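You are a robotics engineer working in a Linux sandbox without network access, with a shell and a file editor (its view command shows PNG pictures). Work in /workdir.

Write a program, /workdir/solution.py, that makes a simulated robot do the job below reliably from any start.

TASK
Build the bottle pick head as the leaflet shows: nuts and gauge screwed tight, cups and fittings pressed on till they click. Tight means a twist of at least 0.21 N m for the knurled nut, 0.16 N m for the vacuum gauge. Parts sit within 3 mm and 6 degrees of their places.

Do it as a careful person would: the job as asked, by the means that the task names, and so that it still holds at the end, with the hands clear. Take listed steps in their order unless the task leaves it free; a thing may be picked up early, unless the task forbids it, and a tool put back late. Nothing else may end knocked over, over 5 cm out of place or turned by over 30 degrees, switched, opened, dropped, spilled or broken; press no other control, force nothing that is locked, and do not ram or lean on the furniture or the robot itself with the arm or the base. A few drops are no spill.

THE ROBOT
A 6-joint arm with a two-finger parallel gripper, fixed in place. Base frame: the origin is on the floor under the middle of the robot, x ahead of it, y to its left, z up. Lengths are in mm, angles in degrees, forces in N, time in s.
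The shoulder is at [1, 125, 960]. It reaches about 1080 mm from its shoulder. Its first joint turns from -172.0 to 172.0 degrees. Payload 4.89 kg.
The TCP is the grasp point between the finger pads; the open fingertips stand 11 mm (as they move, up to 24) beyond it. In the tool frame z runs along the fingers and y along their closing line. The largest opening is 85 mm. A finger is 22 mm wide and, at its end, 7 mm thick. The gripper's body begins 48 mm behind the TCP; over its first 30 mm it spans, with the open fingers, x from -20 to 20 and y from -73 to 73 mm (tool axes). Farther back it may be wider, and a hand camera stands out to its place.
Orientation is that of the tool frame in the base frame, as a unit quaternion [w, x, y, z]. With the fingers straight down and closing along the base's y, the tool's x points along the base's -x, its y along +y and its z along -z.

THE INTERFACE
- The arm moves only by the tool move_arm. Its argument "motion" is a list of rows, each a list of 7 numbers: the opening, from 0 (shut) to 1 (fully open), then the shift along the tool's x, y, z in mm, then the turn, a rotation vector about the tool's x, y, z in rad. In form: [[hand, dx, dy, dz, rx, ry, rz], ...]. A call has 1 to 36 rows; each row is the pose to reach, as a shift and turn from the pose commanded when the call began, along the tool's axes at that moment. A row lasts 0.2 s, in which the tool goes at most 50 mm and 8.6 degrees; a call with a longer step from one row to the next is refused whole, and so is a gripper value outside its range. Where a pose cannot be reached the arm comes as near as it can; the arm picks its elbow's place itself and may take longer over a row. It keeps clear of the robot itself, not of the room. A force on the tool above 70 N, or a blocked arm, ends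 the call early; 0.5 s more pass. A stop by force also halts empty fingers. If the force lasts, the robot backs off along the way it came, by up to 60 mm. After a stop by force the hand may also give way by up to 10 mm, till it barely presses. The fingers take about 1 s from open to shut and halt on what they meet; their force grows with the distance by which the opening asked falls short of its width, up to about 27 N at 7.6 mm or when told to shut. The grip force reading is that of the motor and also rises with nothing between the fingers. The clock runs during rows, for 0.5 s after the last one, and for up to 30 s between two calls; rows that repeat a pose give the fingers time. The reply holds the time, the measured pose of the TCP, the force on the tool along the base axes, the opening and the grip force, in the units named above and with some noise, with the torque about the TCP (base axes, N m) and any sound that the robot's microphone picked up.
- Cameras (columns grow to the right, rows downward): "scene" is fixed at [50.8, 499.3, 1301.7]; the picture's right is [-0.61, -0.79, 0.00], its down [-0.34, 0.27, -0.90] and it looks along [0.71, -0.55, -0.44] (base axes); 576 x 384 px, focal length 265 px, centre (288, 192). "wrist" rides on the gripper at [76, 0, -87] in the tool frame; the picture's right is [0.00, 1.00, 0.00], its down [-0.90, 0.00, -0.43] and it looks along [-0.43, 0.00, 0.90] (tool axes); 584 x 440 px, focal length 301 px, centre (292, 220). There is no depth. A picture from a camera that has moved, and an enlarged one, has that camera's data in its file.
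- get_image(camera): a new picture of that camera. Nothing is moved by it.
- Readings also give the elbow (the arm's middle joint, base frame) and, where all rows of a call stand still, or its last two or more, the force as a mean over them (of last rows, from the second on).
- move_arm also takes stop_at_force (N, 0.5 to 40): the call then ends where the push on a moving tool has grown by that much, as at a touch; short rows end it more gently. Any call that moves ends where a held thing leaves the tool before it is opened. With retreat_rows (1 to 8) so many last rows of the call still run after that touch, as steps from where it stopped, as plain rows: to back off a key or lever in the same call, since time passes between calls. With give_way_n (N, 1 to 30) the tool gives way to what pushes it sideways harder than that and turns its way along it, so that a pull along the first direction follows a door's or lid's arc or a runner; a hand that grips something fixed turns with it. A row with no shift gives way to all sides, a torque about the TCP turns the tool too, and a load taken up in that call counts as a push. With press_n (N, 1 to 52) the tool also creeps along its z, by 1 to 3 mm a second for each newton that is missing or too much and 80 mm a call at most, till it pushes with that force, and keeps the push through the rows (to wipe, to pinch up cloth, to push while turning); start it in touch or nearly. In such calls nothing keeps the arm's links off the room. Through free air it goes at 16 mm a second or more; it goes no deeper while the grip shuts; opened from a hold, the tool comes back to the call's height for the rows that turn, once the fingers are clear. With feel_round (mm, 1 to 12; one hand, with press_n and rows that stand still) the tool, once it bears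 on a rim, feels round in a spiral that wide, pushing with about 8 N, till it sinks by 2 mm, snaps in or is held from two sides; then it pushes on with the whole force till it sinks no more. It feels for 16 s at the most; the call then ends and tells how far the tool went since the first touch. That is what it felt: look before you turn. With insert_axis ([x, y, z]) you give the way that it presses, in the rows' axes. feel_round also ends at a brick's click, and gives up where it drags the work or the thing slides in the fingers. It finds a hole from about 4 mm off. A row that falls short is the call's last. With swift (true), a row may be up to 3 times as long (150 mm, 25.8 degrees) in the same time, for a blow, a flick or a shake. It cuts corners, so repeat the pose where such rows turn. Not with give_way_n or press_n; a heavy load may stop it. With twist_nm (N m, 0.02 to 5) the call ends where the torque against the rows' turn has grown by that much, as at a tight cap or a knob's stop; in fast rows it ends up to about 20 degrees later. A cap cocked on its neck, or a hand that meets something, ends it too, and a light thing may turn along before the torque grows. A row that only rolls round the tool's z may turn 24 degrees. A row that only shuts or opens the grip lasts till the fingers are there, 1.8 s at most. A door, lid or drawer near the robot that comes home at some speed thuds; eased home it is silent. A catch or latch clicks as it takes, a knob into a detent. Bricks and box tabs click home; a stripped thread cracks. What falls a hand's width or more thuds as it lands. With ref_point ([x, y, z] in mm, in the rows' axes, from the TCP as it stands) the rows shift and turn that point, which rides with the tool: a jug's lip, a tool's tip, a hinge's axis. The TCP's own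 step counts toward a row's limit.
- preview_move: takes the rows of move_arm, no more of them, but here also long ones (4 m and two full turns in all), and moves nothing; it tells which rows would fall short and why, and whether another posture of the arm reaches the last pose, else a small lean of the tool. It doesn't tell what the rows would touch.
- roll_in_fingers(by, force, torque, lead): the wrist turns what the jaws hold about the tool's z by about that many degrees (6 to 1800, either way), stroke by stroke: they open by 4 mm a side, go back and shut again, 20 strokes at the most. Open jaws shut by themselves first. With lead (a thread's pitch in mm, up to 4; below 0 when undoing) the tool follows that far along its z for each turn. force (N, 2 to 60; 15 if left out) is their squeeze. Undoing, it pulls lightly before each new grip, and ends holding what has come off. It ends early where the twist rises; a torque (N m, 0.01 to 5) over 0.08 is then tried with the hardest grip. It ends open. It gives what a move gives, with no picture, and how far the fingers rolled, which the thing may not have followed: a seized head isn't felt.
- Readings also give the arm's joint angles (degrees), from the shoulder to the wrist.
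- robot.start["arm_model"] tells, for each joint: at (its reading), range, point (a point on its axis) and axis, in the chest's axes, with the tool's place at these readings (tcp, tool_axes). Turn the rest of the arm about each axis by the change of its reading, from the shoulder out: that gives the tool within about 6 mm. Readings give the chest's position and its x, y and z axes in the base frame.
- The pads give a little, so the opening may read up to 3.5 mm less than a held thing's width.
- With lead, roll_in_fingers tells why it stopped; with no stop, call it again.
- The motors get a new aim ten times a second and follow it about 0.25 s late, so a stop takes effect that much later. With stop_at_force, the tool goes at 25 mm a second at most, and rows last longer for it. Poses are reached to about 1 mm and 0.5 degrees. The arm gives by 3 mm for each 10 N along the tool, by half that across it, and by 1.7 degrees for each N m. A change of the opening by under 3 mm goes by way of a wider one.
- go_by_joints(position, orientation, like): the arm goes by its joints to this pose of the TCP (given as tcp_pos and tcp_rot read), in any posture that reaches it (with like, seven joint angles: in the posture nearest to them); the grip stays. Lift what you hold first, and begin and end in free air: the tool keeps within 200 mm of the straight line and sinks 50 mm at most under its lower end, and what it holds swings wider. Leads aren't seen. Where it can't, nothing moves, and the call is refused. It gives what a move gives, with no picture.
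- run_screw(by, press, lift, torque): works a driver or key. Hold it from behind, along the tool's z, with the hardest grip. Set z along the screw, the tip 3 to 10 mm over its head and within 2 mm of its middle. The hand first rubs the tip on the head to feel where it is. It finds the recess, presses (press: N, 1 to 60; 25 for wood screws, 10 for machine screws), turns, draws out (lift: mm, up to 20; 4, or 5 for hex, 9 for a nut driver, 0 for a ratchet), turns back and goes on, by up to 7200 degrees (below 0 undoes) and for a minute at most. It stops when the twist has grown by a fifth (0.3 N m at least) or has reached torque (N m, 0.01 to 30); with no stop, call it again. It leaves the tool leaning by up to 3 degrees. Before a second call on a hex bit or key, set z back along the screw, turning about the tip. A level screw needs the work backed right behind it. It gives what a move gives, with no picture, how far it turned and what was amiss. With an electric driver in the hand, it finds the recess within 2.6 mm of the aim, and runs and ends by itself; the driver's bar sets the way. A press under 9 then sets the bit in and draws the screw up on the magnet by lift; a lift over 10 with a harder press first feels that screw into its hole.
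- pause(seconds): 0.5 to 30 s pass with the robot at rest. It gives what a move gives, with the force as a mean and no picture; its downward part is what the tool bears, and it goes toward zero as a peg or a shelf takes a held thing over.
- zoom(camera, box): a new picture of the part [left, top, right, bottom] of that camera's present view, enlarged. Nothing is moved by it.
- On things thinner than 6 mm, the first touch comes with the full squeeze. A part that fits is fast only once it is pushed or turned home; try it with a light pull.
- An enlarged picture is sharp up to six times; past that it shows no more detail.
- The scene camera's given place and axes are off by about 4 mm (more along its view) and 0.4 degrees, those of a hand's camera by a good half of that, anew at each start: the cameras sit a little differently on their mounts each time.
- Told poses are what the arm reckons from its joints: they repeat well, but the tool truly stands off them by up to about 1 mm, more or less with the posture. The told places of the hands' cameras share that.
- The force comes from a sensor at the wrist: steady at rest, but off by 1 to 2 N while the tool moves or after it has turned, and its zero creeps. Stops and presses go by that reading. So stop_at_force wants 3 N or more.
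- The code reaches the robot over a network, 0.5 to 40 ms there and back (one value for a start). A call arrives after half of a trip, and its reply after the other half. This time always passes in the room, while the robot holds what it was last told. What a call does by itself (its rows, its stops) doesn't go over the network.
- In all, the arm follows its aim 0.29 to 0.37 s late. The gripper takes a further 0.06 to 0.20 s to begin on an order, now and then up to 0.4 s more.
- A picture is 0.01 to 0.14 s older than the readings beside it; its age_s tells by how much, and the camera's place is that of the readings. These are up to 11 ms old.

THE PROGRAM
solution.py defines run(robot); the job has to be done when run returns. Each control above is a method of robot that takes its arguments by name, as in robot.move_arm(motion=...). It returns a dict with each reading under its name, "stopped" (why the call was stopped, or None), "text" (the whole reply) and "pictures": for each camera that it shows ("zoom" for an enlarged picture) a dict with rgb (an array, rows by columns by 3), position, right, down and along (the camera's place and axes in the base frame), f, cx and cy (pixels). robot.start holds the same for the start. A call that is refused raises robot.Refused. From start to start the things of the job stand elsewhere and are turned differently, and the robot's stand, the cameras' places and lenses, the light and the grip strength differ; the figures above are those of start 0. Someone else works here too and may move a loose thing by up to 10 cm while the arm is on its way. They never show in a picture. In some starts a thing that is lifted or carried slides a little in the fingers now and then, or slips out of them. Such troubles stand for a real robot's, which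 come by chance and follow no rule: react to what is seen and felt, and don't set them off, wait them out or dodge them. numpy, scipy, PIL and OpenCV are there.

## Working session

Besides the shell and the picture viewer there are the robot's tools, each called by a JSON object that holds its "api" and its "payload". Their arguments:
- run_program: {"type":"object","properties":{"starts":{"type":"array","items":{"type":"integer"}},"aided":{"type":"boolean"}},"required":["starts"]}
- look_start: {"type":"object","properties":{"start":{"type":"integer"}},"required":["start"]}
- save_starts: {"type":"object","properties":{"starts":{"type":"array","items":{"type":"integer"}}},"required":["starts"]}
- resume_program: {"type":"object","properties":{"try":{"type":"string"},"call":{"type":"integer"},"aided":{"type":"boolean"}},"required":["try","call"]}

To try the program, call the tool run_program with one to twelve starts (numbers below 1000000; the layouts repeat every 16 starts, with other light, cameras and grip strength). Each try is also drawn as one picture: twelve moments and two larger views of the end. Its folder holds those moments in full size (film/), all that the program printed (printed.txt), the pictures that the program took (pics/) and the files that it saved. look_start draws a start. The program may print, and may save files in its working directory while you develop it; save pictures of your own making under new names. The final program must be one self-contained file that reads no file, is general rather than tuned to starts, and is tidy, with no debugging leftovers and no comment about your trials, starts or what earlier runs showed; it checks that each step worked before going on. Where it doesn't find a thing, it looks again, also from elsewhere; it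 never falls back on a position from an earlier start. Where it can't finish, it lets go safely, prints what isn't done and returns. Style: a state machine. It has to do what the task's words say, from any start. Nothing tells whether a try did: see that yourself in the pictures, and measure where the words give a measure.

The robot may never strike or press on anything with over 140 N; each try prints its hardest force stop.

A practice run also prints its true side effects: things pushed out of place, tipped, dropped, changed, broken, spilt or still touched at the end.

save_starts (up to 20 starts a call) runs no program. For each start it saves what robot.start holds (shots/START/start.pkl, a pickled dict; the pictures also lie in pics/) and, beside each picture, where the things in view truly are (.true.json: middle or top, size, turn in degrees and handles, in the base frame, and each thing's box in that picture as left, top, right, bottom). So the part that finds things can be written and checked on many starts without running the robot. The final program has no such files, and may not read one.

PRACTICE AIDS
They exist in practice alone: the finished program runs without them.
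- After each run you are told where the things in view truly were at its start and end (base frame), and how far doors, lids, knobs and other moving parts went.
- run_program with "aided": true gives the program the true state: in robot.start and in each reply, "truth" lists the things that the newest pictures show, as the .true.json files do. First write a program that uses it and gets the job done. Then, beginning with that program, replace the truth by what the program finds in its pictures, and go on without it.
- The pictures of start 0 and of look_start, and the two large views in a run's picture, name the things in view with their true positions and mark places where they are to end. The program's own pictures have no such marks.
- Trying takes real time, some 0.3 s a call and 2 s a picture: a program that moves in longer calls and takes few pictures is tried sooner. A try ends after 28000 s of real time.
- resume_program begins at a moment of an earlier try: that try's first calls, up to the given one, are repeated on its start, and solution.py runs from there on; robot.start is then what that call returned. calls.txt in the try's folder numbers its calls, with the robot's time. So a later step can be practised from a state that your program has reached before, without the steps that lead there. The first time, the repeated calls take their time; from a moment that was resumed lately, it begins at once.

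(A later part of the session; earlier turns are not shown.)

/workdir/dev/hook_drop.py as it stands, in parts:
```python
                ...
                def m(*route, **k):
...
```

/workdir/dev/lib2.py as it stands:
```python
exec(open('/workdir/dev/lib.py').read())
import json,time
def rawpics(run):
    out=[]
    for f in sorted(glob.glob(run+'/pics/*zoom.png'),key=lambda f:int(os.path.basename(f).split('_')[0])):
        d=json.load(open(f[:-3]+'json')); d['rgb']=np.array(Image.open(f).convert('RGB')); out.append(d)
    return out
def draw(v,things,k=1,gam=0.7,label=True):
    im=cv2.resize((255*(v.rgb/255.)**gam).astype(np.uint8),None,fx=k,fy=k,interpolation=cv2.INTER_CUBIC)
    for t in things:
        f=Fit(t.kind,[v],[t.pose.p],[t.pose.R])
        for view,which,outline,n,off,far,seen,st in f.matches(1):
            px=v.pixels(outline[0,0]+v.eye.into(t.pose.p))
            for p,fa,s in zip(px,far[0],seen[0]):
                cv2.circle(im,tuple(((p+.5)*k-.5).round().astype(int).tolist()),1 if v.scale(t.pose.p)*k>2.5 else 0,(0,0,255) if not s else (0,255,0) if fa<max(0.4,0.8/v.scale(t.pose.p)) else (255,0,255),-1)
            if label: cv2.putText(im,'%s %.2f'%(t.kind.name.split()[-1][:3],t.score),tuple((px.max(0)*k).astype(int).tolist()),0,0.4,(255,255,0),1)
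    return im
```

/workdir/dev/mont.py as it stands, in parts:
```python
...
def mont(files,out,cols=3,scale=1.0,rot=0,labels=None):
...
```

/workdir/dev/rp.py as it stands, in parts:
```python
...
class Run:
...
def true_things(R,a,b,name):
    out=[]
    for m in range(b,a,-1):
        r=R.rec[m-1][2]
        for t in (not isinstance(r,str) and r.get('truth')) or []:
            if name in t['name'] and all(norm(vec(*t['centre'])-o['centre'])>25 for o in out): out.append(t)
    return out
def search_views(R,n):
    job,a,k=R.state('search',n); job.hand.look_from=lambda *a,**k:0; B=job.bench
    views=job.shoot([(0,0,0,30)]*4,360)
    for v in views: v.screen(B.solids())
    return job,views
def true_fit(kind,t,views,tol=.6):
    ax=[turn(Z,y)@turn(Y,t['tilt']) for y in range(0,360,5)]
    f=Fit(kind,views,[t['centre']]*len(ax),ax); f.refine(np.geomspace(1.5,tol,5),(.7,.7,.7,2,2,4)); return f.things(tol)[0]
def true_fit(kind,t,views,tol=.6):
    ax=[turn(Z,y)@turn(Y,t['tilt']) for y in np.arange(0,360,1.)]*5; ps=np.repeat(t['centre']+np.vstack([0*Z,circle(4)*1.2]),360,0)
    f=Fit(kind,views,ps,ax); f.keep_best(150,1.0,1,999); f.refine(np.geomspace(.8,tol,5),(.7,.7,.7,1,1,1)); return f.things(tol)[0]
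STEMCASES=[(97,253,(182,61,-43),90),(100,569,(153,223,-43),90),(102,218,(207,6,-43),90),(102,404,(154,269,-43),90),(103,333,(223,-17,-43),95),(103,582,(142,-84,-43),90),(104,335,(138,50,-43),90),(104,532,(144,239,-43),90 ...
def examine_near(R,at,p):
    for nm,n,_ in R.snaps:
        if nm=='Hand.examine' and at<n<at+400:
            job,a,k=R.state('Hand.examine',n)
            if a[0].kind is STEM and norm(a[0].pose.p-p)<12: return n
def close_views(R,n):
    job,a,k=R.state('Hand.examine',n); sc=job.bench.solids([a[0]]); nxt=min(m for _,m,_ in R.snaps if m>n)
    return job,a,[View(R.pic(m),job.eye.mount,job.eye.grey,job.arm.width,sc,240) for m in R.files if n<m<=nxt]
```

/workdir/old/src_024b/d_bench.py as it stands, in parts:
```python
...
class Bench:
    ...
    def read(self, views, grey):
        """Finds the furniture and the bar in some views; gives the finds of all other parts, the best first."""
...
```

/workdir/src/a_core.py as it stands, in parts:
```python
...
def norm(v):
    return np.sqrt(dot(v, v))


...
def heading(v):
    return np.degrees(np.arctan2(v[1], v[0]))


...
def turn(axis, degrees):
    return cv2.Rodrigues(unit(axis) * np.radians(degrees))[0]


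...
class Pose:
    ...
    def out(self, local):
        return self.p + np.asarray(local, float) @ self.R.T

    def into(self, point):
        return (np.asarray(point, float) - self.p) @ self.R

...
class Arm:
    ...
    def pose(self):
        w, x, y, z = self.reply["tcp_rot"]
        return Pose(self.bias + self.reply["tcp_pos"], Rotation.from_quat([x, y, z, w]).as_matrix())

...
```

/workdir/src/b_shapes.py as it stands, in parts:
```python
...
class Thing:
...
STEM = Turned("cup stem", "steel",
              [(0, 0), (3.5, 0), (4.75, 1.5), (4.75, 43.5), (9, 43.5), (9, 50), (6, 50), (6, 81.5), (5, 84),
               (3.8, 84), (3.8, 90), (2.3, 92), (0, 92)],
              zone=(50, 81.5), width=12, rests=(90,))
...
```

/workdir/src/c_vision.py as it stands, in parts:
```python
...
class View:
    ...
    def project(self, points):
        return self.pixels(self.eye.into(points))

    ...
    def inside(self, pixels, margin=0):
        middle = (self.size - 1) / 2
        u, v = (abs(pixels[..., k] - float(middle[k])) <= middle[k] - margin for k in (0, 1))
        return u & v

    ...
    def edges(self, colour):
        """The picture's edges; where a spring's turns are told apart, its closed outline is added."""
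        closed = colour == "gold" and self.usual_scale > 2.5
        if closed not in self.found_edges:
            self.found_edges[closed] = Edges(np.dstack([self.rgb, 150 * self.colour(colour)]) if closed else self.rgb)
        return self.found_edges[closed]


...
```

```bash
cd /workdir && cat src/g_job.py; cat dev/rp.py; cat dev/hook_drop.py; cat dev/tail.py
```

```text
# ----------------------------------------------------------------- the job

# Bearings at which the manifold is looked for.
BEARINGS = (15, 55, -30, -70, 90, 35, -10, -50, 75)
# Views that calibrate the camera: ring, yaw, slope, distance and angle off the fingers' line.
RING_VIEWS = ((0, 0, 20, 330, 20), (1, 0, 20, 330, 20), (1, 0, 8, 190, 30), (1, 110, 28, 190, 28), (1, 0, 28, 190, 28),
              (0, 0, 0, 190, 0), (0, 0, 48, 210, 32), (0, -110, 28, 190, 28))
# Views of the bench: u, v, yaw and slope.  The second round is for things that the first one missed.
SURVEY_ROUNDS = (
    [(-70, v, 0, 24) for v in (-450, -225, 0, 225, 450)] + [(130, v, -90, 16) for v in (400, 80, -240)]
    + [(130, v, 90, 16) for v in (-400, -80, 240)],
    [(250, 450, 0, 35), (0, 330, -40, 45), (90, 110, -125, 35), (-20, 60, 0, 52), (220, 0, 0, 35),
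     (-20, -60, 20, 50), (90, -110, 125, 35), (0, -330, 40, 45), (250, -450, 0, 35)])
# The same for a search round a place.
SEARCH_VIEWS = ((0, 20, -115, 30), (-20, 0, -35, 30), (-20, 0, 35, 30), (0, -20, 115, 30))
MOST_TRIES = 13


class State(enum.Enum):
    FIND = enum.auto()
    CALIBRATE = enum.auto()
    SURVEY = enum.auto()
    SEARCH = enum.auto()
    CHOOSE = enum.auto()
    LOOK = enum.auto()
    PLAN = enum.auto()
    SHOVE = enum.auto()
    PICK = enum.auto()
    PUT = enum.auto()
    CHECK = enum.auto()
    TIGHTEN = enum.auto()
    RECOVER = enum.auto()
    REVIEW = enum.auto()
    FINISH = enum.auto()


class Job:
    """The state machine: each state is the method of its name, which returns the next state."""

    def __init__(self, robot):
        self.robot, self.arm = robot, Arm(robot)
        self.eye = Eye(robot, self.arm)
        self.rings = self.bench = self.hand = self.planner = None
        self.seat = None    # the seat that is next to be filled
        self.thing = None   # the part that is being dealt with
        self.stance = None  # from where it is taken
        self.goal = None    # the seat to which it goes, on the manifold or on the table
        self.aside = False  # whether it is only moved out of the way
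        self.scene = None   # the place where that part was last known to be
        self.troubles = 0

    def run(self):
        state = State.FIND
        while state:
            try:
                state = getattr(self, state.name.lower())()
            except (Trouble, self.robot.Refused) as trouble:
                print(f"{state.name.lower()}: {trouble}")
                self.troubles += 1
                self.scene = self.arm.pose.p if state is State.PUT else self.scene
                state = None if state is State.FINISH else State.RECOVER if self.troubles < 40 else State.FINISH
        self.report()

    def find(self):
        """Sweeps the camera over the room in front till it sees the manifold's two rings."""
        arm, height = self.arm, self.arm.base[2] - 168
        arm.opening = FULL_OPENING
        arm.move(arm.aim.shifted(max(height + 310 - arm.aim.p[2], 0) * Z), settle=0)
        for bearing in BEARINGS:
            centre = level(arm.base) + 640 * direction(bearing) + height * Z
            arm.move(*arm.sweep(vantage(centre, bearing, 24, 480, 12), 38))
            self.rings = find_rings(self.eye.overview(), centre)
            if self.rings is not None:
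                return State.CALIBRATE
        return State.FINISH

    def calibrate(self):
        """Looks at the rings from several sides, to learn where the manifold is and how the camera sits."""
        arm, eye, sightings, offsets = self.arm, self.eye, [], []
        self.set_up_bench()
        for ring, yaw, slope, distance, off in RING_VIEWS:
            bearing = heading(self.rings[ring] - arm.base) - 10
            self.hand.look_from(vantage(self.rings[ring], bearing + yaw, slope, distance, off), floor=110)
            for which in (0, 1) if distance > 300 else (ring,):
                view = eye.close_up(self.rings[which], 65)
                pixel = ring_pixel(view, self.rings[which], red=bool(which))
                offsets.append(view.tool.p - arm.pose.p)
                sightings += [(view, which, pixel)] * (pixel is not None)
            eye.mount, self.rings = adjust(sightings, self.rings)
        if len(sightings) < len(RING_VIEWS) or abs(norm(self.rings[0] - self.rings[1]) - PORT_SPACING) > 1.5:
            raise Trouble("the manifold's rings were not seen well")
        arm.rebase(np.mean(offsets, 0))
        self.set_up_bench()
        return State.SURVEY

    def set_up_bench(self):
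        blue, red = self.rings
        self.bench = Bench(Pose((blue + red) / 2 - RING_HEIGHT * Z, turn(Z, heading(blue - red) - 90)))
        self.hand = Hand(self.robot, self.arm, self.eye, self.bench)
        self.planner, self.scene = self.hand.planner, self.bench.frame.p

    def shoot(self, shots, distance):
        """Pictures of places on the table."""
        frame, views = self.bench.frame, []
        for u, v, yaw, slope in shots:
            target = frame.out([u, v, TABLE])
            pose = vantage(target, heading(frame.R[:, 0]) + yaw, slope, distance, 12)
            self.hand.look_from(self.planner.within_reach(pose, target), floor=distance / 3)
            views += self.eye.overview()
        return views

    def survey(self):
        """Looks over the whole bench and finds everything on it anew."""
        bench, views = self.bench, []
        bench.loose = []
        for shots in SURVEY_ROUNDS:
            views += self.shoot(shots, 440)
            self.eye.learn_grey(views)
            bench.furnish(views)
            self.confirm(bench.finds(views, bench.frame.p, 620))
            if bench.complete:
                break
        return State.CHOOSE

    def search(self):
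        """Looks for a part that has gone astray round the place where it was last."""
        bench, (u, v, _) = self.bench, self.bench.frame.into(self.scene)
        views = self.shoot([(u + du, v + dv, yaw, slope) for du, dv, yaw, slope in SEARCH_VIEWS], 360)
        self.confirm(bench.finds(views, self.scene, 170))
        return State.CHOOSE if bench.complete else State.SURVEY

    def confirm(self, finds):
        """Takes the best finds of each kind as the loose parts, after a close look at the doubtful ones."""
        bench = self.bench
        for thing in finds:
            if bench.missing(thing.kind) > 0:
                thing = thing if thing.score > SURELY_SEEN - 0.08 else self.hand.examine(thing)
                bench.loose += distinct([thing] if thing else [], bench.loose + bench.fitted)

    def choose(self):
        """Picks the next seat and a part for it."""
        self.seat = next((seat for seat in self.bench.seats if not seat.done), None)
        if not self.seat or self.seat.tries >= MOST_TRIES:
            return State.FINISH
        self.seat.tries += 1
        if self.seat.filled:
            return State.CHECK
        parts = [thing for thing in self.bench.loose if thing.kind is self.seat.kind]
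        if not parts:
            self.seat.tries += 3
            return State.SURVEY
        self.thing, self.aside = min(parts, key=lambda thing: norm(thing.pose.p - self.arm.aim.p)), False
        return State.LOOK

    def look(self):
        """Makes sure of the part's pose just before it is taken."""
        thing = self.thing
        self.scene, self.thing = thing.pose.p, self.hand.examine(thing)
        self.bench.loose.remove(thing)
        if not self.thing:
            raise Trouble(f"the {thing.kind.name} is no longer where it was")
        self.bench.loose.append(self.thing)
        return State.PLAN

    def plan(self):
        """Decides whether the part goes to its seat, or to a free place first, or another one must make way."""
        thing, others = self.thing, [other for other in self.bench.loose if other is not self.thing]
        plan = self.planner.errand(thing, None if self.aside else self.seat)
        if plan:
            in_way = riders(thing, others)
        else:
            others = [other for other in others if other.kind is not BAR]
            plan = self.planner.errand(thing, None if self.aside else self.seat, others)
            if not plan:
                return State.SHOVE
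            in_way = [other for other in others if self.planner.touches(plan[0], other)]
        for other in in_way:
            if not self.aside and self.planner.errand(other, None):
                self.thing, self.aside = other, True
                return State.LOOK
        self.stance, self.goal = plan
        return State.PICK

    def shove(self):
        """Pushes a part that lies in a tight place out of it."""
        shove = self.planner.shove(self.thing)
        if not shove:
            raise Trouble(f"the fingers cannot get at the {self.thing.kind.name}")
        self.hand.shove(shove)
        self.bench.loose.remove(self.thing)
        self.scene = self.thing.pose.p + shove.shift
        return State.SEARCH

    def pick(self):
        self.hand.pick(self.thing, self.stance)
        return State.PUT

    def put(self):
        self.set_down(self.goal)
        return State.CHECK if self.goal is self.seat else State.CHOOSE

    def set_down(self, seat):
        stance = self.hand.put(seat)
        if seat is self.seat:
            seat.filled = True
        else:
            self.bench.loose.append(Thing(seat.kind, stance.pose @ stance.hold.pose))
            self.planner.failed += [stance.pose] * bool(seat.part.tilt > 1)
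        self.hand.let_go(stance.opening, stance.hold.reach)

    def inspect(self, seat):
        """Looks whether a part sits on a seat; one that is there but does not sit right counts as loose."""
        self.thing = self.hand.examine(seat.part, seated=True)
        seat.filled = bool(self.thing and seat.holds(self.thing))
        if self.thing and not seat.filled:
            self.bench.loose.append(self.thing)

    def check(self):
        self.scene = self.seat.pose.p
        self.inspect(self.seat)
        if not self.seat.filled:
            raise Trouble(f"the {self.seat.kind.name} did not stay on its seat")
        return State.CHOOSE if self.seat.done else State.TIGHTEN

    def tighten(self):
        """Screws the part down, and looks whether it has reached the end of its thread."""
        seat = self.seat
        twisted = self.hand.tighten(seat, self.thing)
        home = Thing(seat.kind, seat.pose.shifted(-seat.thread[0] * Z))
        part = self.hand.examine(home, seated=True)
        seat.tight = bool(twisted and part and norm(part.pose.p - home.pose.p) < 2)
        return State.CHOOSE

    def recover(self):
        """Gets the hand free and empty after a trouble."""
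        if not self.hand or self.eye.grey is None:
            return State.FIND
        self.free_hand()
        return State.REVIEW if self.seat else State.SURVEY

    def review(self):
        """Looks whether a lost part has fallen onto a seat, or a spring off one."""
        bench = self.bench
        for seat in bench.seats:
            if not seat.filled and bench.missing(seat.kind) > 0 and norm(level(seat.pose.p - self.scene)) < 35:
                self.inspect(seat)
        for seat in bench.exposed_springs():
            if norm(level(seat.pose.p - self.scene)) < 110:
                self.inspect(seat)
        if not bench.complete:
            return State.SEARCH
        return State.CHOOSE if self.seat.tries % 4 else State.SURVEY

    def free_hand(self):
        arm, hand = self.arm, self.hand
        if hand.hold:
            try:
                return hand.unload()
            finally:
                self.scene = arm.pose.p
        if arm.opening < arm.width - 2:
            arm.grip(min(arm.width + 8, FULL_OPENING))
        arm.move(arm.aim.at(0, 0, -45), step=5, stop_at_force=15)

    def finish(self):
        """Leaves the hand empty and well above the work."""
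        if self.hand:
            self.free_hand()
            above = self.bench.frame.out([-90, 0, 260])
            self.hand.travel(Pose(above, tool_axes(heading(above - self.arm.base))), floor=150)

    def report(self):
        left = [seat.kind.name for seat in self.bench.seats if not seat.done] if self.bench else ["no manifold found"]
        print("Not done: " + ", ".join(left) if left else "The pick head is built.")


def run(robot):
    Job(robot).run()
# replay helpers: R=Run('021_start67'); R.pic(call)
exec(open('/workdir/dev/lib2.py').read())
class Run:
    def __init__(s,name):
        s.dir=sorted(glob.glob('/workdir/runs/*_start%s'%name))[-1] if not os.path.exists(str(name)) else name
        d=pickle.load(open(s.dir+'/rec.pkl','rb')); s.start,s.rec=d[:2]; s.snaps=d[2] if len(d)>2 else []
        fs=sorted(glob.glob(s.dir+'/pics/*zoom.png'),key=lambda f:int(os.path.basename(f).split('_')[0]))
        zs=[i+1 for i,r in enumerate(s.rec) if r[0]=='zoom' and not isinstance(r[2],str)]
        s.files=dict(zip(zs,fs)); assert len(zs)==len(fs),(len(zs),len(fs))
    def pic(s,n):
        n=max(k for k in s.files if k<=n)
        d=dict(s.rec[n-1][2]['pictures']['zoom']); d['rgb']=np.array(Image.open(s.files[n]).convert('RGB')); return d
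    def show(s,ns,cols=3,scale=0.75,gam=0.7):
        mont([(255*(s.pic(n)['rgb']/255.)**gam).astype(np.uint8) for n in ns],'/workdir/tmp/m.png',cols,scale,labels=[str(n) for n in ns])
    def state(s,name,n):
        """job as it was at the last call of that name begun before call n"""
        import io
        nm,at,b=[x for x in s.snaps if x[0].endswith(name) and x[1]<=n][-1]
        run=s
        class Mock:
            start=s.start; i=at
            class Refused(Exception): pass
            def __getattr__(m,f):
                def call(**kw):
                    while run.rec[m.i][0]!=f: m.i+=1
                    m.i+=1; r=dict(run.rec[m.i-1][2])
                    if f=='zoom': r['pictures']={'zoom':run.pic(m.i)}
                    return r
                return call
        mock=Mock(); BIG=object()
        class U(pickle.Unpickler):
            def persistent_load(u,k): return mock if k=='ROBOT' else BIG if k=='BIG' else globals()[k]
        job,a,k=U(io.BytesIO(b)).load(); seen=set()
        def clean(o):
            if id(o) in seen or o is mock or isinstance(o,(Turned,Plate,type)): return
            seen.add(id(o))
            if isinstance(o,(list,tuple)): [clean(x) for x in o]
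            elif isinstance(o,dict):
                for q in list(o):
                    if o[q] is BIG: del o[q]
                    else: clean(o[q])
            elif hasattr(o,'__dict__'): clean(o.__dict__)
        clean((job,a,k)); s.views=[]; z=job.eye.zoom
        def zoom(*q): s.views.append(z(*q)); return s.views[-1]
        job.eye.zoom=zoom
        return job,a,k
    def calls(s,a,b,text=False):
        for n in range(a,b+1):
            f,kw,r=s.rec[n-1]
            if isinstance(r,str): print(n,f,'REFUSED',r); continue
            if 'tcp_pos' not in r: continue
            m=np.array(kw.get('motion',[[0]*7])); w,x,y,z=r['tcp_rot']
            print(n,f[:4],len(m),m[-1].round(2).tolist(),{k:v for k,v in kw.items() if k not in('motion','insert_axis')} or '','t',r['t'],r['tcp_pos'],'F',r['wrist_force'],'w',r['grip_width'],'q',np.delete(r['joint angles'],2).round().astype(int).tolist(),(r['stopped'] or '')[:70])
            if text: print('     ',[l for l in r['text'].split('\n') if ':' not in l[:18]])
def truth_at(R,n,name):
    for m in range(n,0,-1):
        r=R.rec[m-1][2]
        if not isinstance(r,str):
            for t in r.get('truth') or []:
                if name in str(t.get('name',t.get('kind',''))): yield m,t
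def true_things(R,a,b,name):
    out=[]
    for m in range(b,a,-1):
        r=R.rec[m-1][2]
        for t in (not isinstance(r,str) and r.get('truth')) or []:
            if name in t['name'] and all(norm(vec(*t['centre'])-o['centre'])>25 for o in out): out.append(t)
    return out
def search_views(R,n):
    job,a,k=R.state('search',n); job.hand.look_from=lambda *a,**k:0; B=job.bench
    views=job.shoot([(0,0,0,30)]*4,360)
    for v in views: v.screen(B.solids())
    return job,views
def true_fit(kind,t,views,tol=.6):
    ax=[turn(Z,y)@turn(Y,t['tilt']) for y in range(0,360,5)]
    f=Fit(kind,views,[t['centre']]*len(ax),ax); f.refine(np.geomspace(1.5,tol,5),(.7,.7,.7,2,2,4)); return f.things(tol)[0]
def true_fit(kind,t,views,tol=.6):
    ax=[turn(Z,y)@turn(Y,t['tilt']) for y in np.arange(0,360,1.)]*5; ps=np.repeat(t['centre']+np.vstack([0*Z,circle(4)*1.2]),360,0)
    f=Fit(kind,views,ps,ax); f.keep_best(150,1.0,1,999); f.refine(np.geomspace(.8,tol,5),(.7,.7,.7,1,1,1)); return f.things(tol)[0]
STEMCASES=[(97,253,(182,61,-43),90),(100,569,(153,223,-43),90),(102,218,(207,6,-43),90),(102,404,(154,269,-43),90),(103,333,(223,-17,-43),95),(103,582,(142,-84,-43),90),(104,335,(138,50,-43),90),(104,532,(144,239,-43),90),(104,728,(155,155,-43),90),(104,1015,(164,143,-43),90),(105,220,(169,12,-44),90),(105,686,(101,66,-44),90),(111,473,(140,185,-43),90),(98,373,(90,213,-2),5),(111,313,(50,348,-2),10)]
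def examine_near(R,at,p):
    for nm,n,_ in R.snaps:
        if nm=='Hand.examine' and at<n<at+400:
            job,a,k=R.state('Hand.examine',n)
            if a[0].kind is STEM and norm(a[0].pose.p-p)<12: return n
def close_views(R,n):
    job,a,k=R.state('Hand.examine',n); sc=job.bench.solids([a[0]]); nxt=min(m for _,m,_ in R.snaps if m>n)
    return job,a,[View(R.pic(m),job.eye.mount,job.eye.grey,job.arm.width,sc,240) for m in R.files if n<m<=nxt]
def _hook(job):
    rng = np.random.default_rng(int(abs(job.robot.start['tcp_pos'][0]) * 10 + abs(job.robot.start['tcp_pos'][2]) * 1e5)); done = []
    travel, move = Hand.travel, Hand.move
    def t(self, goal, floor=45):
        if self.hold and done.count(id(job.seat)) < _NDROP.get(self.hold.kind, 1) and norm(goal.p - self.arm.aim.p) > 60 and job.goal is job.seat:
            done.append(id(job.seat))
            if rng.uniform() < _PDROP.get(self.hold.kind, _PDROP[0]):
                def m(*route, **k):
                    del self.move
                    arm = self.arm; qs = [q for a, b in zip((arm.aim,) + route, route) for q in a.steps_to(b, k['step'])] + [route[-1]] * 3
                    n = rng.integers(0, len(qs) - 2) if rng.uniform() < 0.5 else max(len(qs) - 3 - rng.integers(0, 12), 0); a = max(n - 8, 0)
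                    if a: arm.follow(qs[:a] + [qs[a - 1]] * 2); self.check_grip()
                    _say('FORCED DROP', self.hold.kind.name, self.bench.frame.into(qs[n].out(self.hold.pose.p)))
                    w = (arm.width + 9) / 85
                    arm.take(job.robot.move_arm(motion=np.array([[w * (i >= n - a), *arm.aim.into(q.p), *arm.aim.rotvec_to(q)] for i, q in enumerate(qs[a:n + 4])]).tolist()))
                    arm.opening = w * 85; self.hold = None; raise Trouble('forced')
                self.move = m
        return travel(self, goal, floor)
    Hand.travel = t
    choose = Job.choose
    def c(self):
        r = choose(self)
        return State.FINISH if self.seat and self.seat.kind is _STOP else r
    Job.choose = c


# ---- development logging
import pickle, time, traceback, os
np.set_printoptions(suppress=True, linewidth=220, precision=1)
_LOG = open('log.txt', 'w'); _REC = []; _J = []; _SN = []
def _say(*a): print('%5.0f' % _J[0].arm.reply['t'], '#%d' % len(_REC), *a, file=_LOG, flush=True)
def _t(t):
    if not t: return 'None'
    return '%s %s tilt %.0f s%.2f' % (t.kind.name.split()[-1], _J[0].bench.frame.into(t.pose.p), t.tilt, t.score)
class _Robot:
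    def __init__(self, robot):
        self._r, self.start, self.Refused = robot, robot.start, robot.Refused
    def __getattr__(self, name):
        def call(**kw):
            try: r = getattr(self._r, name)(**kw)
            except self.Refused as e:
                _REC.append((name, kw, str(e))); raise
            d = dict(r); d['pictures'] = {k: {a: b for a, b in p.items() if a != 'rgb'} for k, p in (r.get('pictures') or {}).items()}
            _REC.append((name, kw, d))
            if _J and (r.get('stopped') or r.get('heard')):
                _say('      >', name[:4], *['%s=%s' % (k[:5], v) for k, v in kw.items() if k not in ('motion', 'insert_axis')], '|', str(r.get('stopped')).replace('stopped in ', '').replace('the force on the tool changed by as much', 'touch#').split('#')[0][:90], '|', r.get('heard') or '', 'F', r.get('wrist_force'), 'w', r.get('grip_width'), r.get('the tool went since the first touch', ''), r.get('fingers rolled', ''))
            return r
        return call
import io, types
class _P(pickle.Pickler):
    names = {id(v): k for k, v in list(globals().items()) if isinstance(v, (Turned, Plate)) or (isinstance(v, type) and v.__module__ == __name__)}
    def persistent_id(self, o):
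        if isinstance(o, _Robot): return 'ROBOT'
        if isinstance(o, np.ndarray) and o.size > 200: return 'BIG'
        return self.names.get(id(o))
def _snap(name, a, k):
    b = io.BytesIO(); _P(b).dump((_J[0], a, k)); _SN.append((name, len(_REC), b.getvalue()))
def _save():
    pickle.dump(({k: v for k, v in _J[0].robot.start.items() if k != 'pictures'}, _REC, _SN), open('rec.pkl', 'wb'))
def _wrap(cls, name, show):
    f = getattr(cls, name)
    def g(self, *a, **k):
        t0 = time.process_time(); cls is Bench or _snap(cls.__name__ + '.' + name, a, k)
        try: r = f(self, *a, **k)
        except Trouble as e:
            if cls is Job: _say('TROUBLE', name, e)
            raise
        s = show(self, r, *a)
        if s: _say(s, '(%.0fs)' % (time.process_time() - t0) if time.process_time() - t0 > 4 else '')
        return r
    setattr(cls, name, g)
_refit, _fits = refit, []
def refit(*a, **k):
    r = _refit(*a, **k); _fits.append(r); del _fits[:-8]; return r
def _hold(self, r):
    o = max(_fits[1:], key=lambda t: t.score); tool = self.arm.pose
    return '   hold slid=%s %s slant %.1f | still s%.2f | other s%.2f %s %.0f' % (r, self.hold.pose.p, self.hold.slant, _fits[0].score, o.score, (o.pose.p - _fits[0].pose.p) @ tool.R, angle(o.pose.axis, _fits[0].pose.axis))
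_wrap(Hand, 'examine', lambda s, r, t, *a: '   examine ' + _t(t) + ' -> ' + (('%s tilt %.0f s%.2f' % ((r.pose.p - t.pose.p) @ s.bench.frame.R, r.tilt, r.score)) if r else 'None'))
_wrap(Hand, 'see_hold', _hold)
_wrap(Hand, 'lower', lambda s, r, seat, st, sp: '   lower %s off %s lean %.0f' % (r, (s.arm.pose.p - st.pose.p) @ s.bench.frame.R, angle(st.pose.axis, -Z)))
_wrap(Job, 'calibrate', lambda s, r: 'cal %s rings %s bias %s' % (s.eye.mount.round(2).tolist(), s.rings.ravel(), s.arm.bias))
_wrap(Job, 'survey', lambda s, r: 'survey ' + '; '.join(_t(t) for t in s.bench.loose) + ' MISSING %s' % {q.kind.name for q in s.bench.seats if s.bench.missing(q.kind) > 0})
_wrap(Job, 'plan', lambda s, r: 'PLAN ' + _t(s.thing) + (' first' if r is State.LOOK else ' shove' if r is State.SHOVE else ' cost %.1f lean %.0f hold %s slant %.0f open %d -> %s' % (s.stance.cost, angle(s.stance.pose.axis, -Z), s.stance.hold.pose.p, s.stance.hold.slant, s.stance.opening, 'SEAT' if s.goal is s.seat else _t(s.goal.part))))
_wrap(Planner, 'shove', lambda s, r, t: '   SHOVE ' + ('%s lean %.0f cost %.1f' % (r.shift @ s.bench.frame.R, angle(r.pose.axis, -Z), r.cost) if r else 'None'))
_wrap(Bench, 'finds', lambda s, r, v, c, reach: reach < 300 and 'SEARCH %s: ' % s.frame.into(c).round() + '; '.join(map(_t, r)))
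for _n in ('search', 'review', 'shove', 'find', 'choose', 'look', 'pick', 'put', 'check', 'recover', 'finish'): _wrap(Job, _n, lambda s, r: None)
_wrap(Job, 'tighten', lambda s, r: '   tight %s' % s.seat.tight)
def run(robot):
    robot = _Robot(robot); job = Job(robot); _J.append(job); t0 = time.time()
    try:
        if '_hook' in globals(): _hook(job)
        job.run()
        if job.bench:
            M = job.bench.frame
            for v in (80, -80):
                job.hand.look_from(vantage(M.out([30, v, 30]), heading(M.R[:, 0]), 50, 330, 15)); job.eye.close_up(M.out([30, v, 35]), 170)
    except Exception:
        _say('CRASH', traceback.format_exc()); raise
    finally:
        print('cpu %.0f wall %.0f' % (time.process_time(), time.time() - t0))
        _save()
```

```bash
cd /workdir && cat tmp/t33.py; cat tmp/t29.py; cat dev/lib2.py; cat dev/ed.py; cat build.sh; cat tmp/par.sh; ls runs | tail -40 | tr '\n' ' '; df -h /workdir | tail -1
```

```text
exec(open('/workdir/dev/rp.py').read())
ims=[]
for s,at,p,tilt in STEMCASES:
    R=Run(s); job,views=search_views(R,at); t=dict(centre=job.bench.frame.out(p),tilt=tilt); f=true_fit(STEM,t,views); n=examine_near(R,at,t['centre']); o=''
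    if n:
        j,a,vs=close_views(R,n); g=true_fit(STEM,t,vs,fineness(vs,f.pose.p)); o='close %d s%.2f ax %.0f tol %.2f'%(n,g.score,heading(g.pose.axis),fineness(vs,f.pose.p))
        if len(ims)<9: ims+=[draw(v,[g],label=False) for v in vs]
    print(s,at,'s%.2f ax %.0f'%(f.score,heading(f.pose.axis)),o,flush=True)
mont(ims[:9],'tmp/m.png',3,.8)
exec(open('/workdir/dev/rp.py').read())
R=Run(int(sys.argv[1])); job,a,k=R.state('examine',int(sys.argv[2])); job.hand.look_from=lambda *a,**k:0
_fp=find_parts; F=[]
def find_parts(*a): r=_fp(*a); F[:]=r; return r
r=job.hand.examine(*a,**k); fr=job.bench.frame
print([(fr.into(t.pose.p).round(1).tolist(),round(t.tilt),round(t.score,2)) for t in F[:4]], r and (r.tilt,r.score))
mont([draw(v,[r] if r else F[:1]) for v in R.views],'/workdir/tmp/m.png',3,0.7)
exec(open('/workdir/dev/lib.py').read())
import json,time
def rawpics(run):
    out=[]
    for f in sorted(glob.glob(run+'/pics/*zoom.png'),key=lambda f:int(os.path.basename(f).split('_')[0])):
        d=json.load(open(f[:-3]+'json')); d['rgb']=np.array(Image.open(f).convert('RGB')); out.append(d)
    return out
def draw(v,things,k=1,gam=0.7,label=True):
    im=cv2.resize((255*(v.rgb/255.)**gam).astype(np.uint8),None,fx=k,fy=k,interpolation=cv2.INTER_CUBIC)
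    for t in things:
        f=Fit(t.kind,[v],[t.pose.p],[t.pose.R])
        for view,which,outline,n,off,far,seen,st in f.matches(1):
            px=v.pixels(outline[0,0]+v.eye.into(t.pose.p))
            for p,fa,s in zip(px,far[0],seen[0]):
                cv2.circle(im,tuple(((p+.5)*k-.5).round().astype(int).tolist()),1 if v.scale(t.pose.p)*k>2.5 else 0,(0,0,255) if not s else (0,255,0) if fa<max(0.4,0.8/v.scale(t.pose.p)) else (255,0,255),-1)
            if label: cv2.putText(im,'%s %.2f'%(t.kind.name.split()[-1][:3],t.score),tuple((px.max(0)*k).astype(int).tolist()),0,0.4,(255,255,0),1)
    return im
def sub(f,a,b,n=1):
    f=f if '/' in f else __import__('glob').glob('/workdir/src/%s_*.py'%f)[0]
    s=open(f).read(); assert s.count(a)>=1,(f,a); assert n==0 or s.count(a)==1,('many',f,a); open(f,'w').write(s.replace(a,b))
def between(f,a,z,b):
    f=f if '/' in f else __import__('glob').glob('/workdir/src/%s_*.py'%f)[0]
    s=open(f).read(); assert s.count(a)==1,(f,a,s.count(a)); i=s.index(a); j=s.index(z,i+1) if z else len(s); open(f,'w').write(s[:i]+b+s[j:])
#!/bin/bash
# build.sh [dev [hookfile]]
cd /workdir; cat src/*.py > solution.py
if [ "$1" = dev ]; then cat dev/tail.py $2 >> solution.py; fi
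python -c "import ast;ast.parse(open('solution.py').read())"; wc -l solution.py
#!/bin/bash
# usage: par.sh script args...  (splits args over two processes)
s=$1; shift; a=("$@"); n=$(( (${#a[@]}+1)/2 ))
export OMP_NUM_THREADS=1 OPENBLAS_NUM_THREADS=1
python $s "${a[@]:0:$n}" > tmp/o1 2>&1 & python $s "${a[@]:$n}" > tmp/o2 2>&1; wait; cat tmp/o1 tmp/o2
022_start68 022_start73 022_start78 022_start83 023_start64 023_start65 023_start66 023_start69 023_start70 023_start71 023_start72 023_start74 023_start75 023_start76 023_start79 023_start84 024_start64 024_start65 024_start66 024_start70 024_start71 024_start72 024_start79 024_start84 025_start80 025_start85 025_start90 025_start91 025_start92 025_start93 025_start94 025_start99 026_start100 026_start102 026_start103 026_start104 026_start105 026_start111 026_start97 026_start98 /dev/vda        252G  7.2G   74G   9% /
```

```bash
cd /workdir && cat > tmp/t34.py <<'E'
exec(open('/workdir/dev/rp.py').read())
ims=[];out={}
for s,at,p,tilt in STEMCASES:
    R=Run(s); job,views=search_views(R,at); 
    tt=[t for t in true_things(R,at,at+16,'stem') if norm(job.bench.frame.into(t['centre'])-p)<4]
    t=dict(centre=job.bench.frame.out(p),tilt=tilt); f=true_fit(STEM,t,views)
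    print(s,at,tt[:1],f.score,heading(f.pose.axis),flush=True)
    vs=[v for v in views if v.inside(v.project(t['centre']),20)]
    for v in (vs*4)[:4]:
        c=v.project(t['centre']); im=cv2.getRectSubPix((255*(v.rgb/255.)**.7).astype(np.uint8),(150,150),tuple(map(float,c))); ims.append(im)
    if not vs: ims+=[np.zeros((150,150,3),np.uint8)]*4
mont(ims,'tmp/m.png',8,1.3)
E
python tmp/t34.py
```

```text
97 253 [{'name': 'cup stem', 'centre': [735.0, 540.0, 749.0], 'size': [18.0, 18.0, 92.0], 'yaw': 177.0, 'tilt': 90, 'foot_top_z': [736.0, 762.0]}] 0.27673475252620616 -92.99051945348577
100 569 [{'name': 'cup stem', 'centre': [823.0, 271.0, 749.0], 'size': [18.0, 18.0, 92.0], 'yaw': 18.0, 'tilt': 90, 'foot_top_z': [737.0, 762.0]}] 0.20870383591695496 108.80809252623378
102 218 [{'name': 'cup stem', 'centre': [876.0, 155.0, 749.0], 'size': [18.0, 18.0, 92.0], 'yaw': 125.0, 'tilt': 90, 'foot_top_z': [740.0, 758.0]}] 0.27789469560569047 -143.26271402028368
102 404 [{'name': 'cup stem', 'centre': [823.0, 418.0, 749.0], 'size': [18.0, 18.0, 92.0], 'yaw': -130.0, 'tilt': 90, 'foot_top_z': [736.0, 762.0]}] 0.23394594292476079 -40.09217185495274
103 333 [{'name': 'cup stem', 'centre': [679.0, 655.0, 749.0], 'size': [18.0, 18.0, 92.0], 'yaw': -82.0, 'tilt': 95, 'foot_top_z': [736.0, 763.0]}] 0.3457853387327471 -92.92728752685484
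103 582 [{'name': 'cup stem', 'centre': [670.0, 550.0, 749.0], 'size': [18.0, 18.0, 92.0], 'yaw': 14.0, 'tilt': 90, 'foot_top_z': [738.0, 760.0]}] 0.4278808908380497 -76.61531392390081
104 335 [{'name': 'cup stem', 'centre': [859.0, 99.0, 749.0], 'size': [18.0, 18.0, 92.0], 'yaw': -76.0, 'tilt': 90, 'foot_top_z': [736.0, 762.0]}] 0.2628299649281255 -165.08690420230752
104 532 [{'name': 'cup stem', 'centre': [865.0, 288.0, 749.0], 'size': [18.0, 18.0, 92.0], 'yaw': -136.0, 'tilt': 90, 'foot_top_z': [736.0, 762.0]}] 0.31200230514865845 -46.473223806266546
104 728 [{'name': 'cup stem', 'centre': [876.0, 204.0, 749.0], 'size': [18.0, 18.0, 92.0], 'yaw': 15.0, 'tilt': 90, 'foot_top_z': [737.0, 761.0]}] 0.31821439317015454 -75.86267260951666
104 1015 [{'name': 'cup stem', 'centre': [885.0, 192.0, 749.0], 'size': [18.0, 18.0, 92.0], 'yaw': 15.0, 'tilt': 90, 'foot_top_z': [738.0, 760.0]}] 0.3296366645112309 105.71473319845292
105 220 [{'name': 'cup stem', 'centre': [790.0, 211.0, 749.0], 'size': [18.0, 18.0, 92.0], 'yaw': -34.0, 'tilt': 90, 'foot_top_z': [737.0, 761.0]}] 0.36660816957919007 -124.03453636093352
105 686 [{'name': 'cup stem', 'centre': [722.0, 265.0, 749.0], 'size': [18.0, 18.0, 92.0], 'yaw': -9.0, 'tilt': 90, 'foot_top_z': [737.0, 762.0]}] 0.31566954114124834 -99.18009312429758
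111 473 [{'name': 'cup stem', 'centre': [759.0, 335.0, 749.0], 'size': [18.0, 18.0, 92.0], 'yaw': 6.0, 'tilt': 90, 'foot_top_z': [738.0, 760.0]}] 0.2982027271057064 -84.7428913179716
98 373 [{'name': 'cup stem', 'centre': [245.0, 828.0, 790.0], 'size': [18.0, 18.0, 92.0], 'yaw': 57.0, 'tilt': 5, 'foot_top_z': [743.0, 837.0]}] 0.650734518547379 139.97697136823044
111 313 [{'name': 'cup stem', 'centre': [670.0, 498.0, 790.0], 'size': [18.0, 18.0, 92.0], 'yaw': -4.0, 'tilt': 10, 'foot_top_z': [742.0, 837.0]}] 0.5929340492066015 -39.2459279097998
```

View /workdir/tmp/m.png

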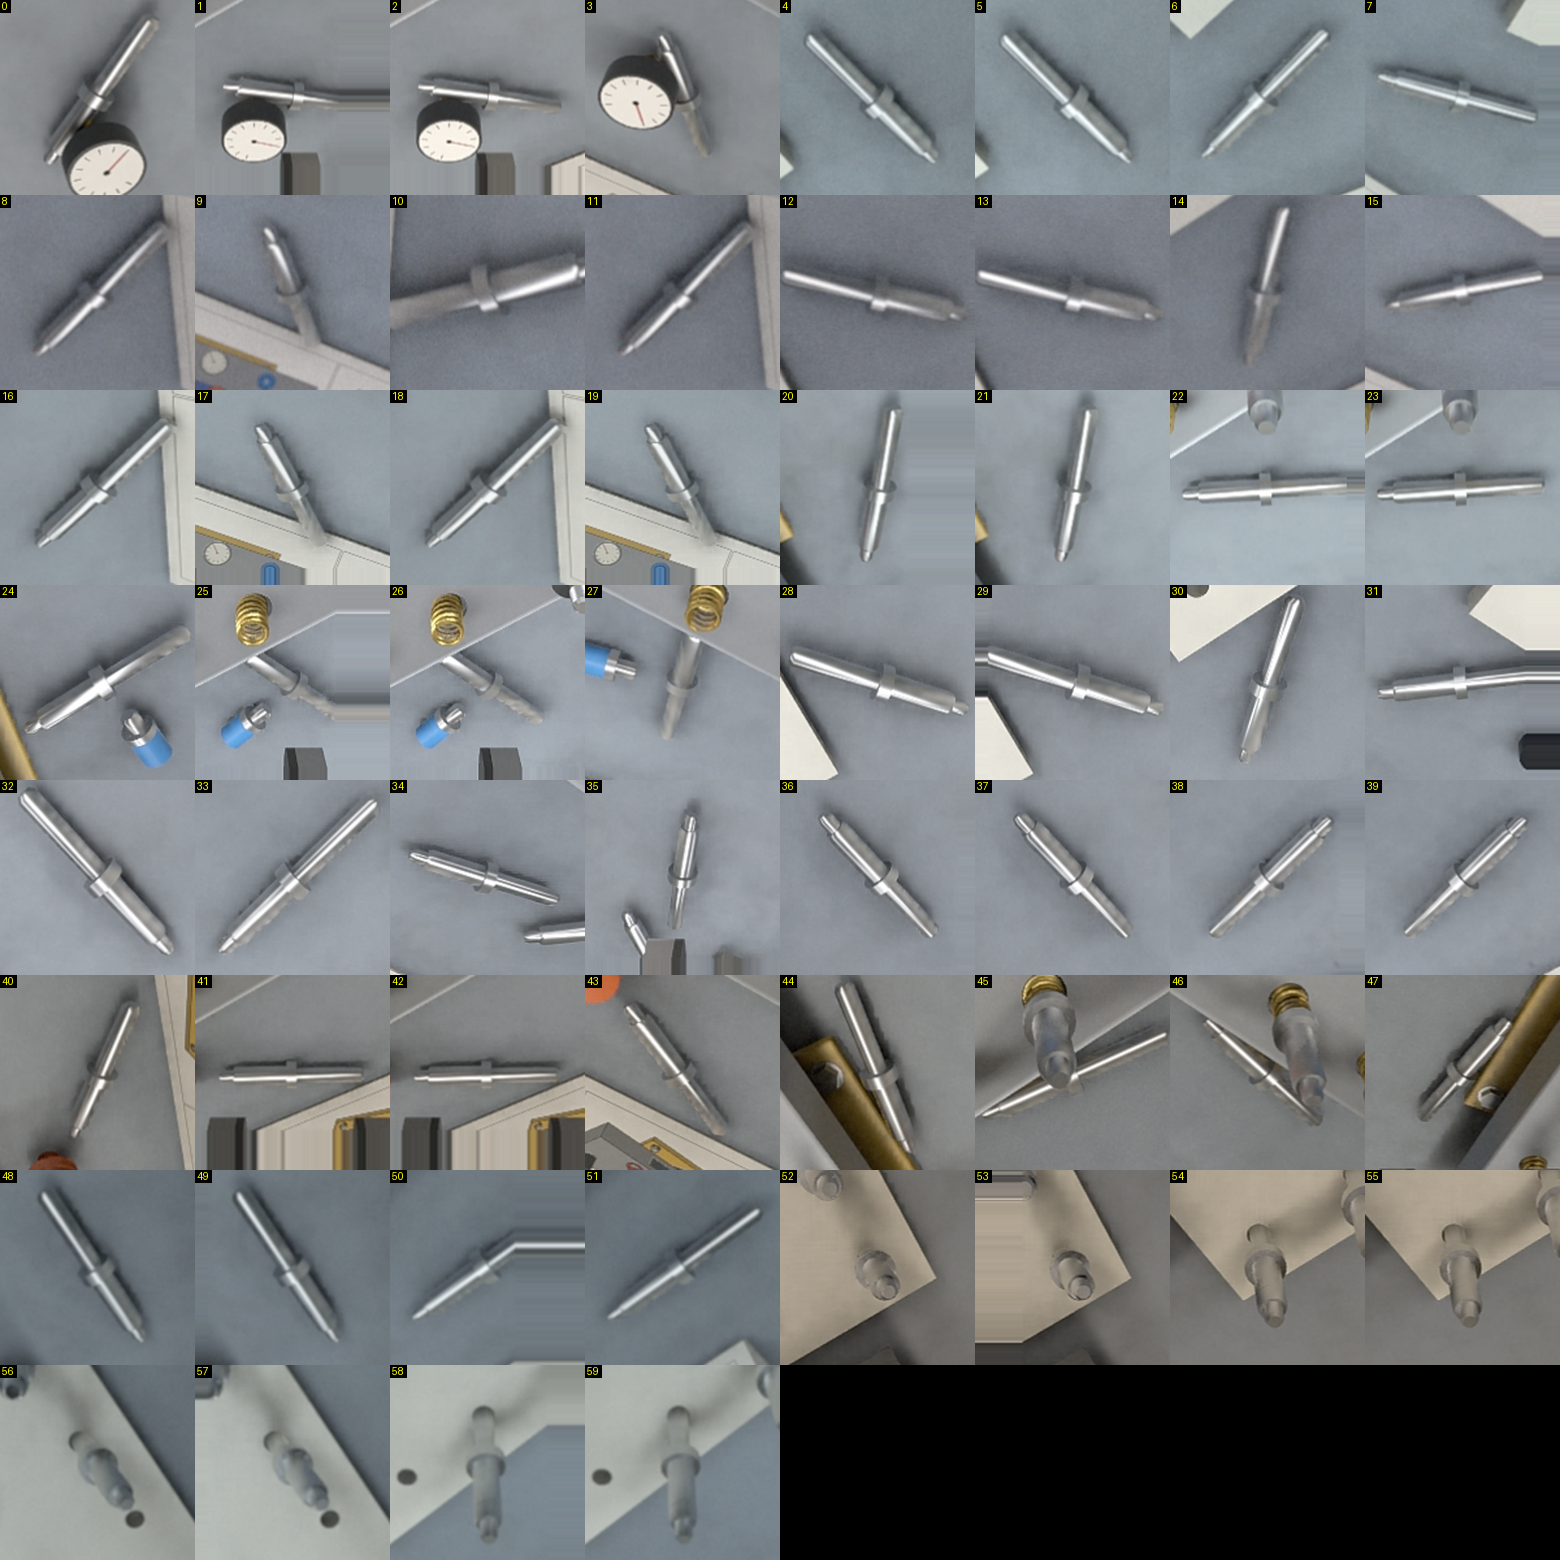

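```bash
cd /workdir && cat >> dev/rp.py <<'E'
STEMYAW=[-93,108,-145,-40,-92,-76,-166,-46,-75,105,-124,-99,-84,140,-39]
def stem_case(i):
    s,at,p,tilt=STEMCASES[i]; R=Run(s); job,views=search_views(R,at)
    return R,at,job,views,Thing(STEM,Pose(job.bench.frame.out(p),turn(Z,STEMYAW[i])@turn(Y,tilt)))
E
cat > tmp/t35.py <<'E'
exec(open('/workdir/dev/rp.py').read())
ims=[]
for i in range(13):
    R,at,job,views,t=stem_case(i); n=examine_near(R,at,t.pose.p); print(i,n)
    if n:
        j,a,vs=close_views(R,n)
        v=vs[i%len(vs)]; e=v.edges('steel'); im=(255*(v.rgb/255.)**.7).astype(np.uint8); b=np.zeros_like(im)
        for p,s in zip(e.points[1:].round().astype(int),e.strength[1:]): b[min(p[1],b.shape[0]-1),min(p[0],b.shape[1]-1)]=255*s
        c=v.project(t.pose.p); d=v.project(t.pose.out([0,0,20]))-c; M=cv2.getRotationMatrix2D(tuple(map(float,c)),heading(d),1.2); M[:,2]+=[200,60]-c
        ims+=[cv2.warpAffine(x,M,(400,120)) for x in (im,b)]
mont(ims,'tmp/m.png',4,1)
E
python tmp/t35.py | tr '\n' ';'
```

```text
0 265;1 593;2 248;3 551;4 451;5 594;6 365;7 556;8 746;9 1045;10 584;11 699;12 603;
```

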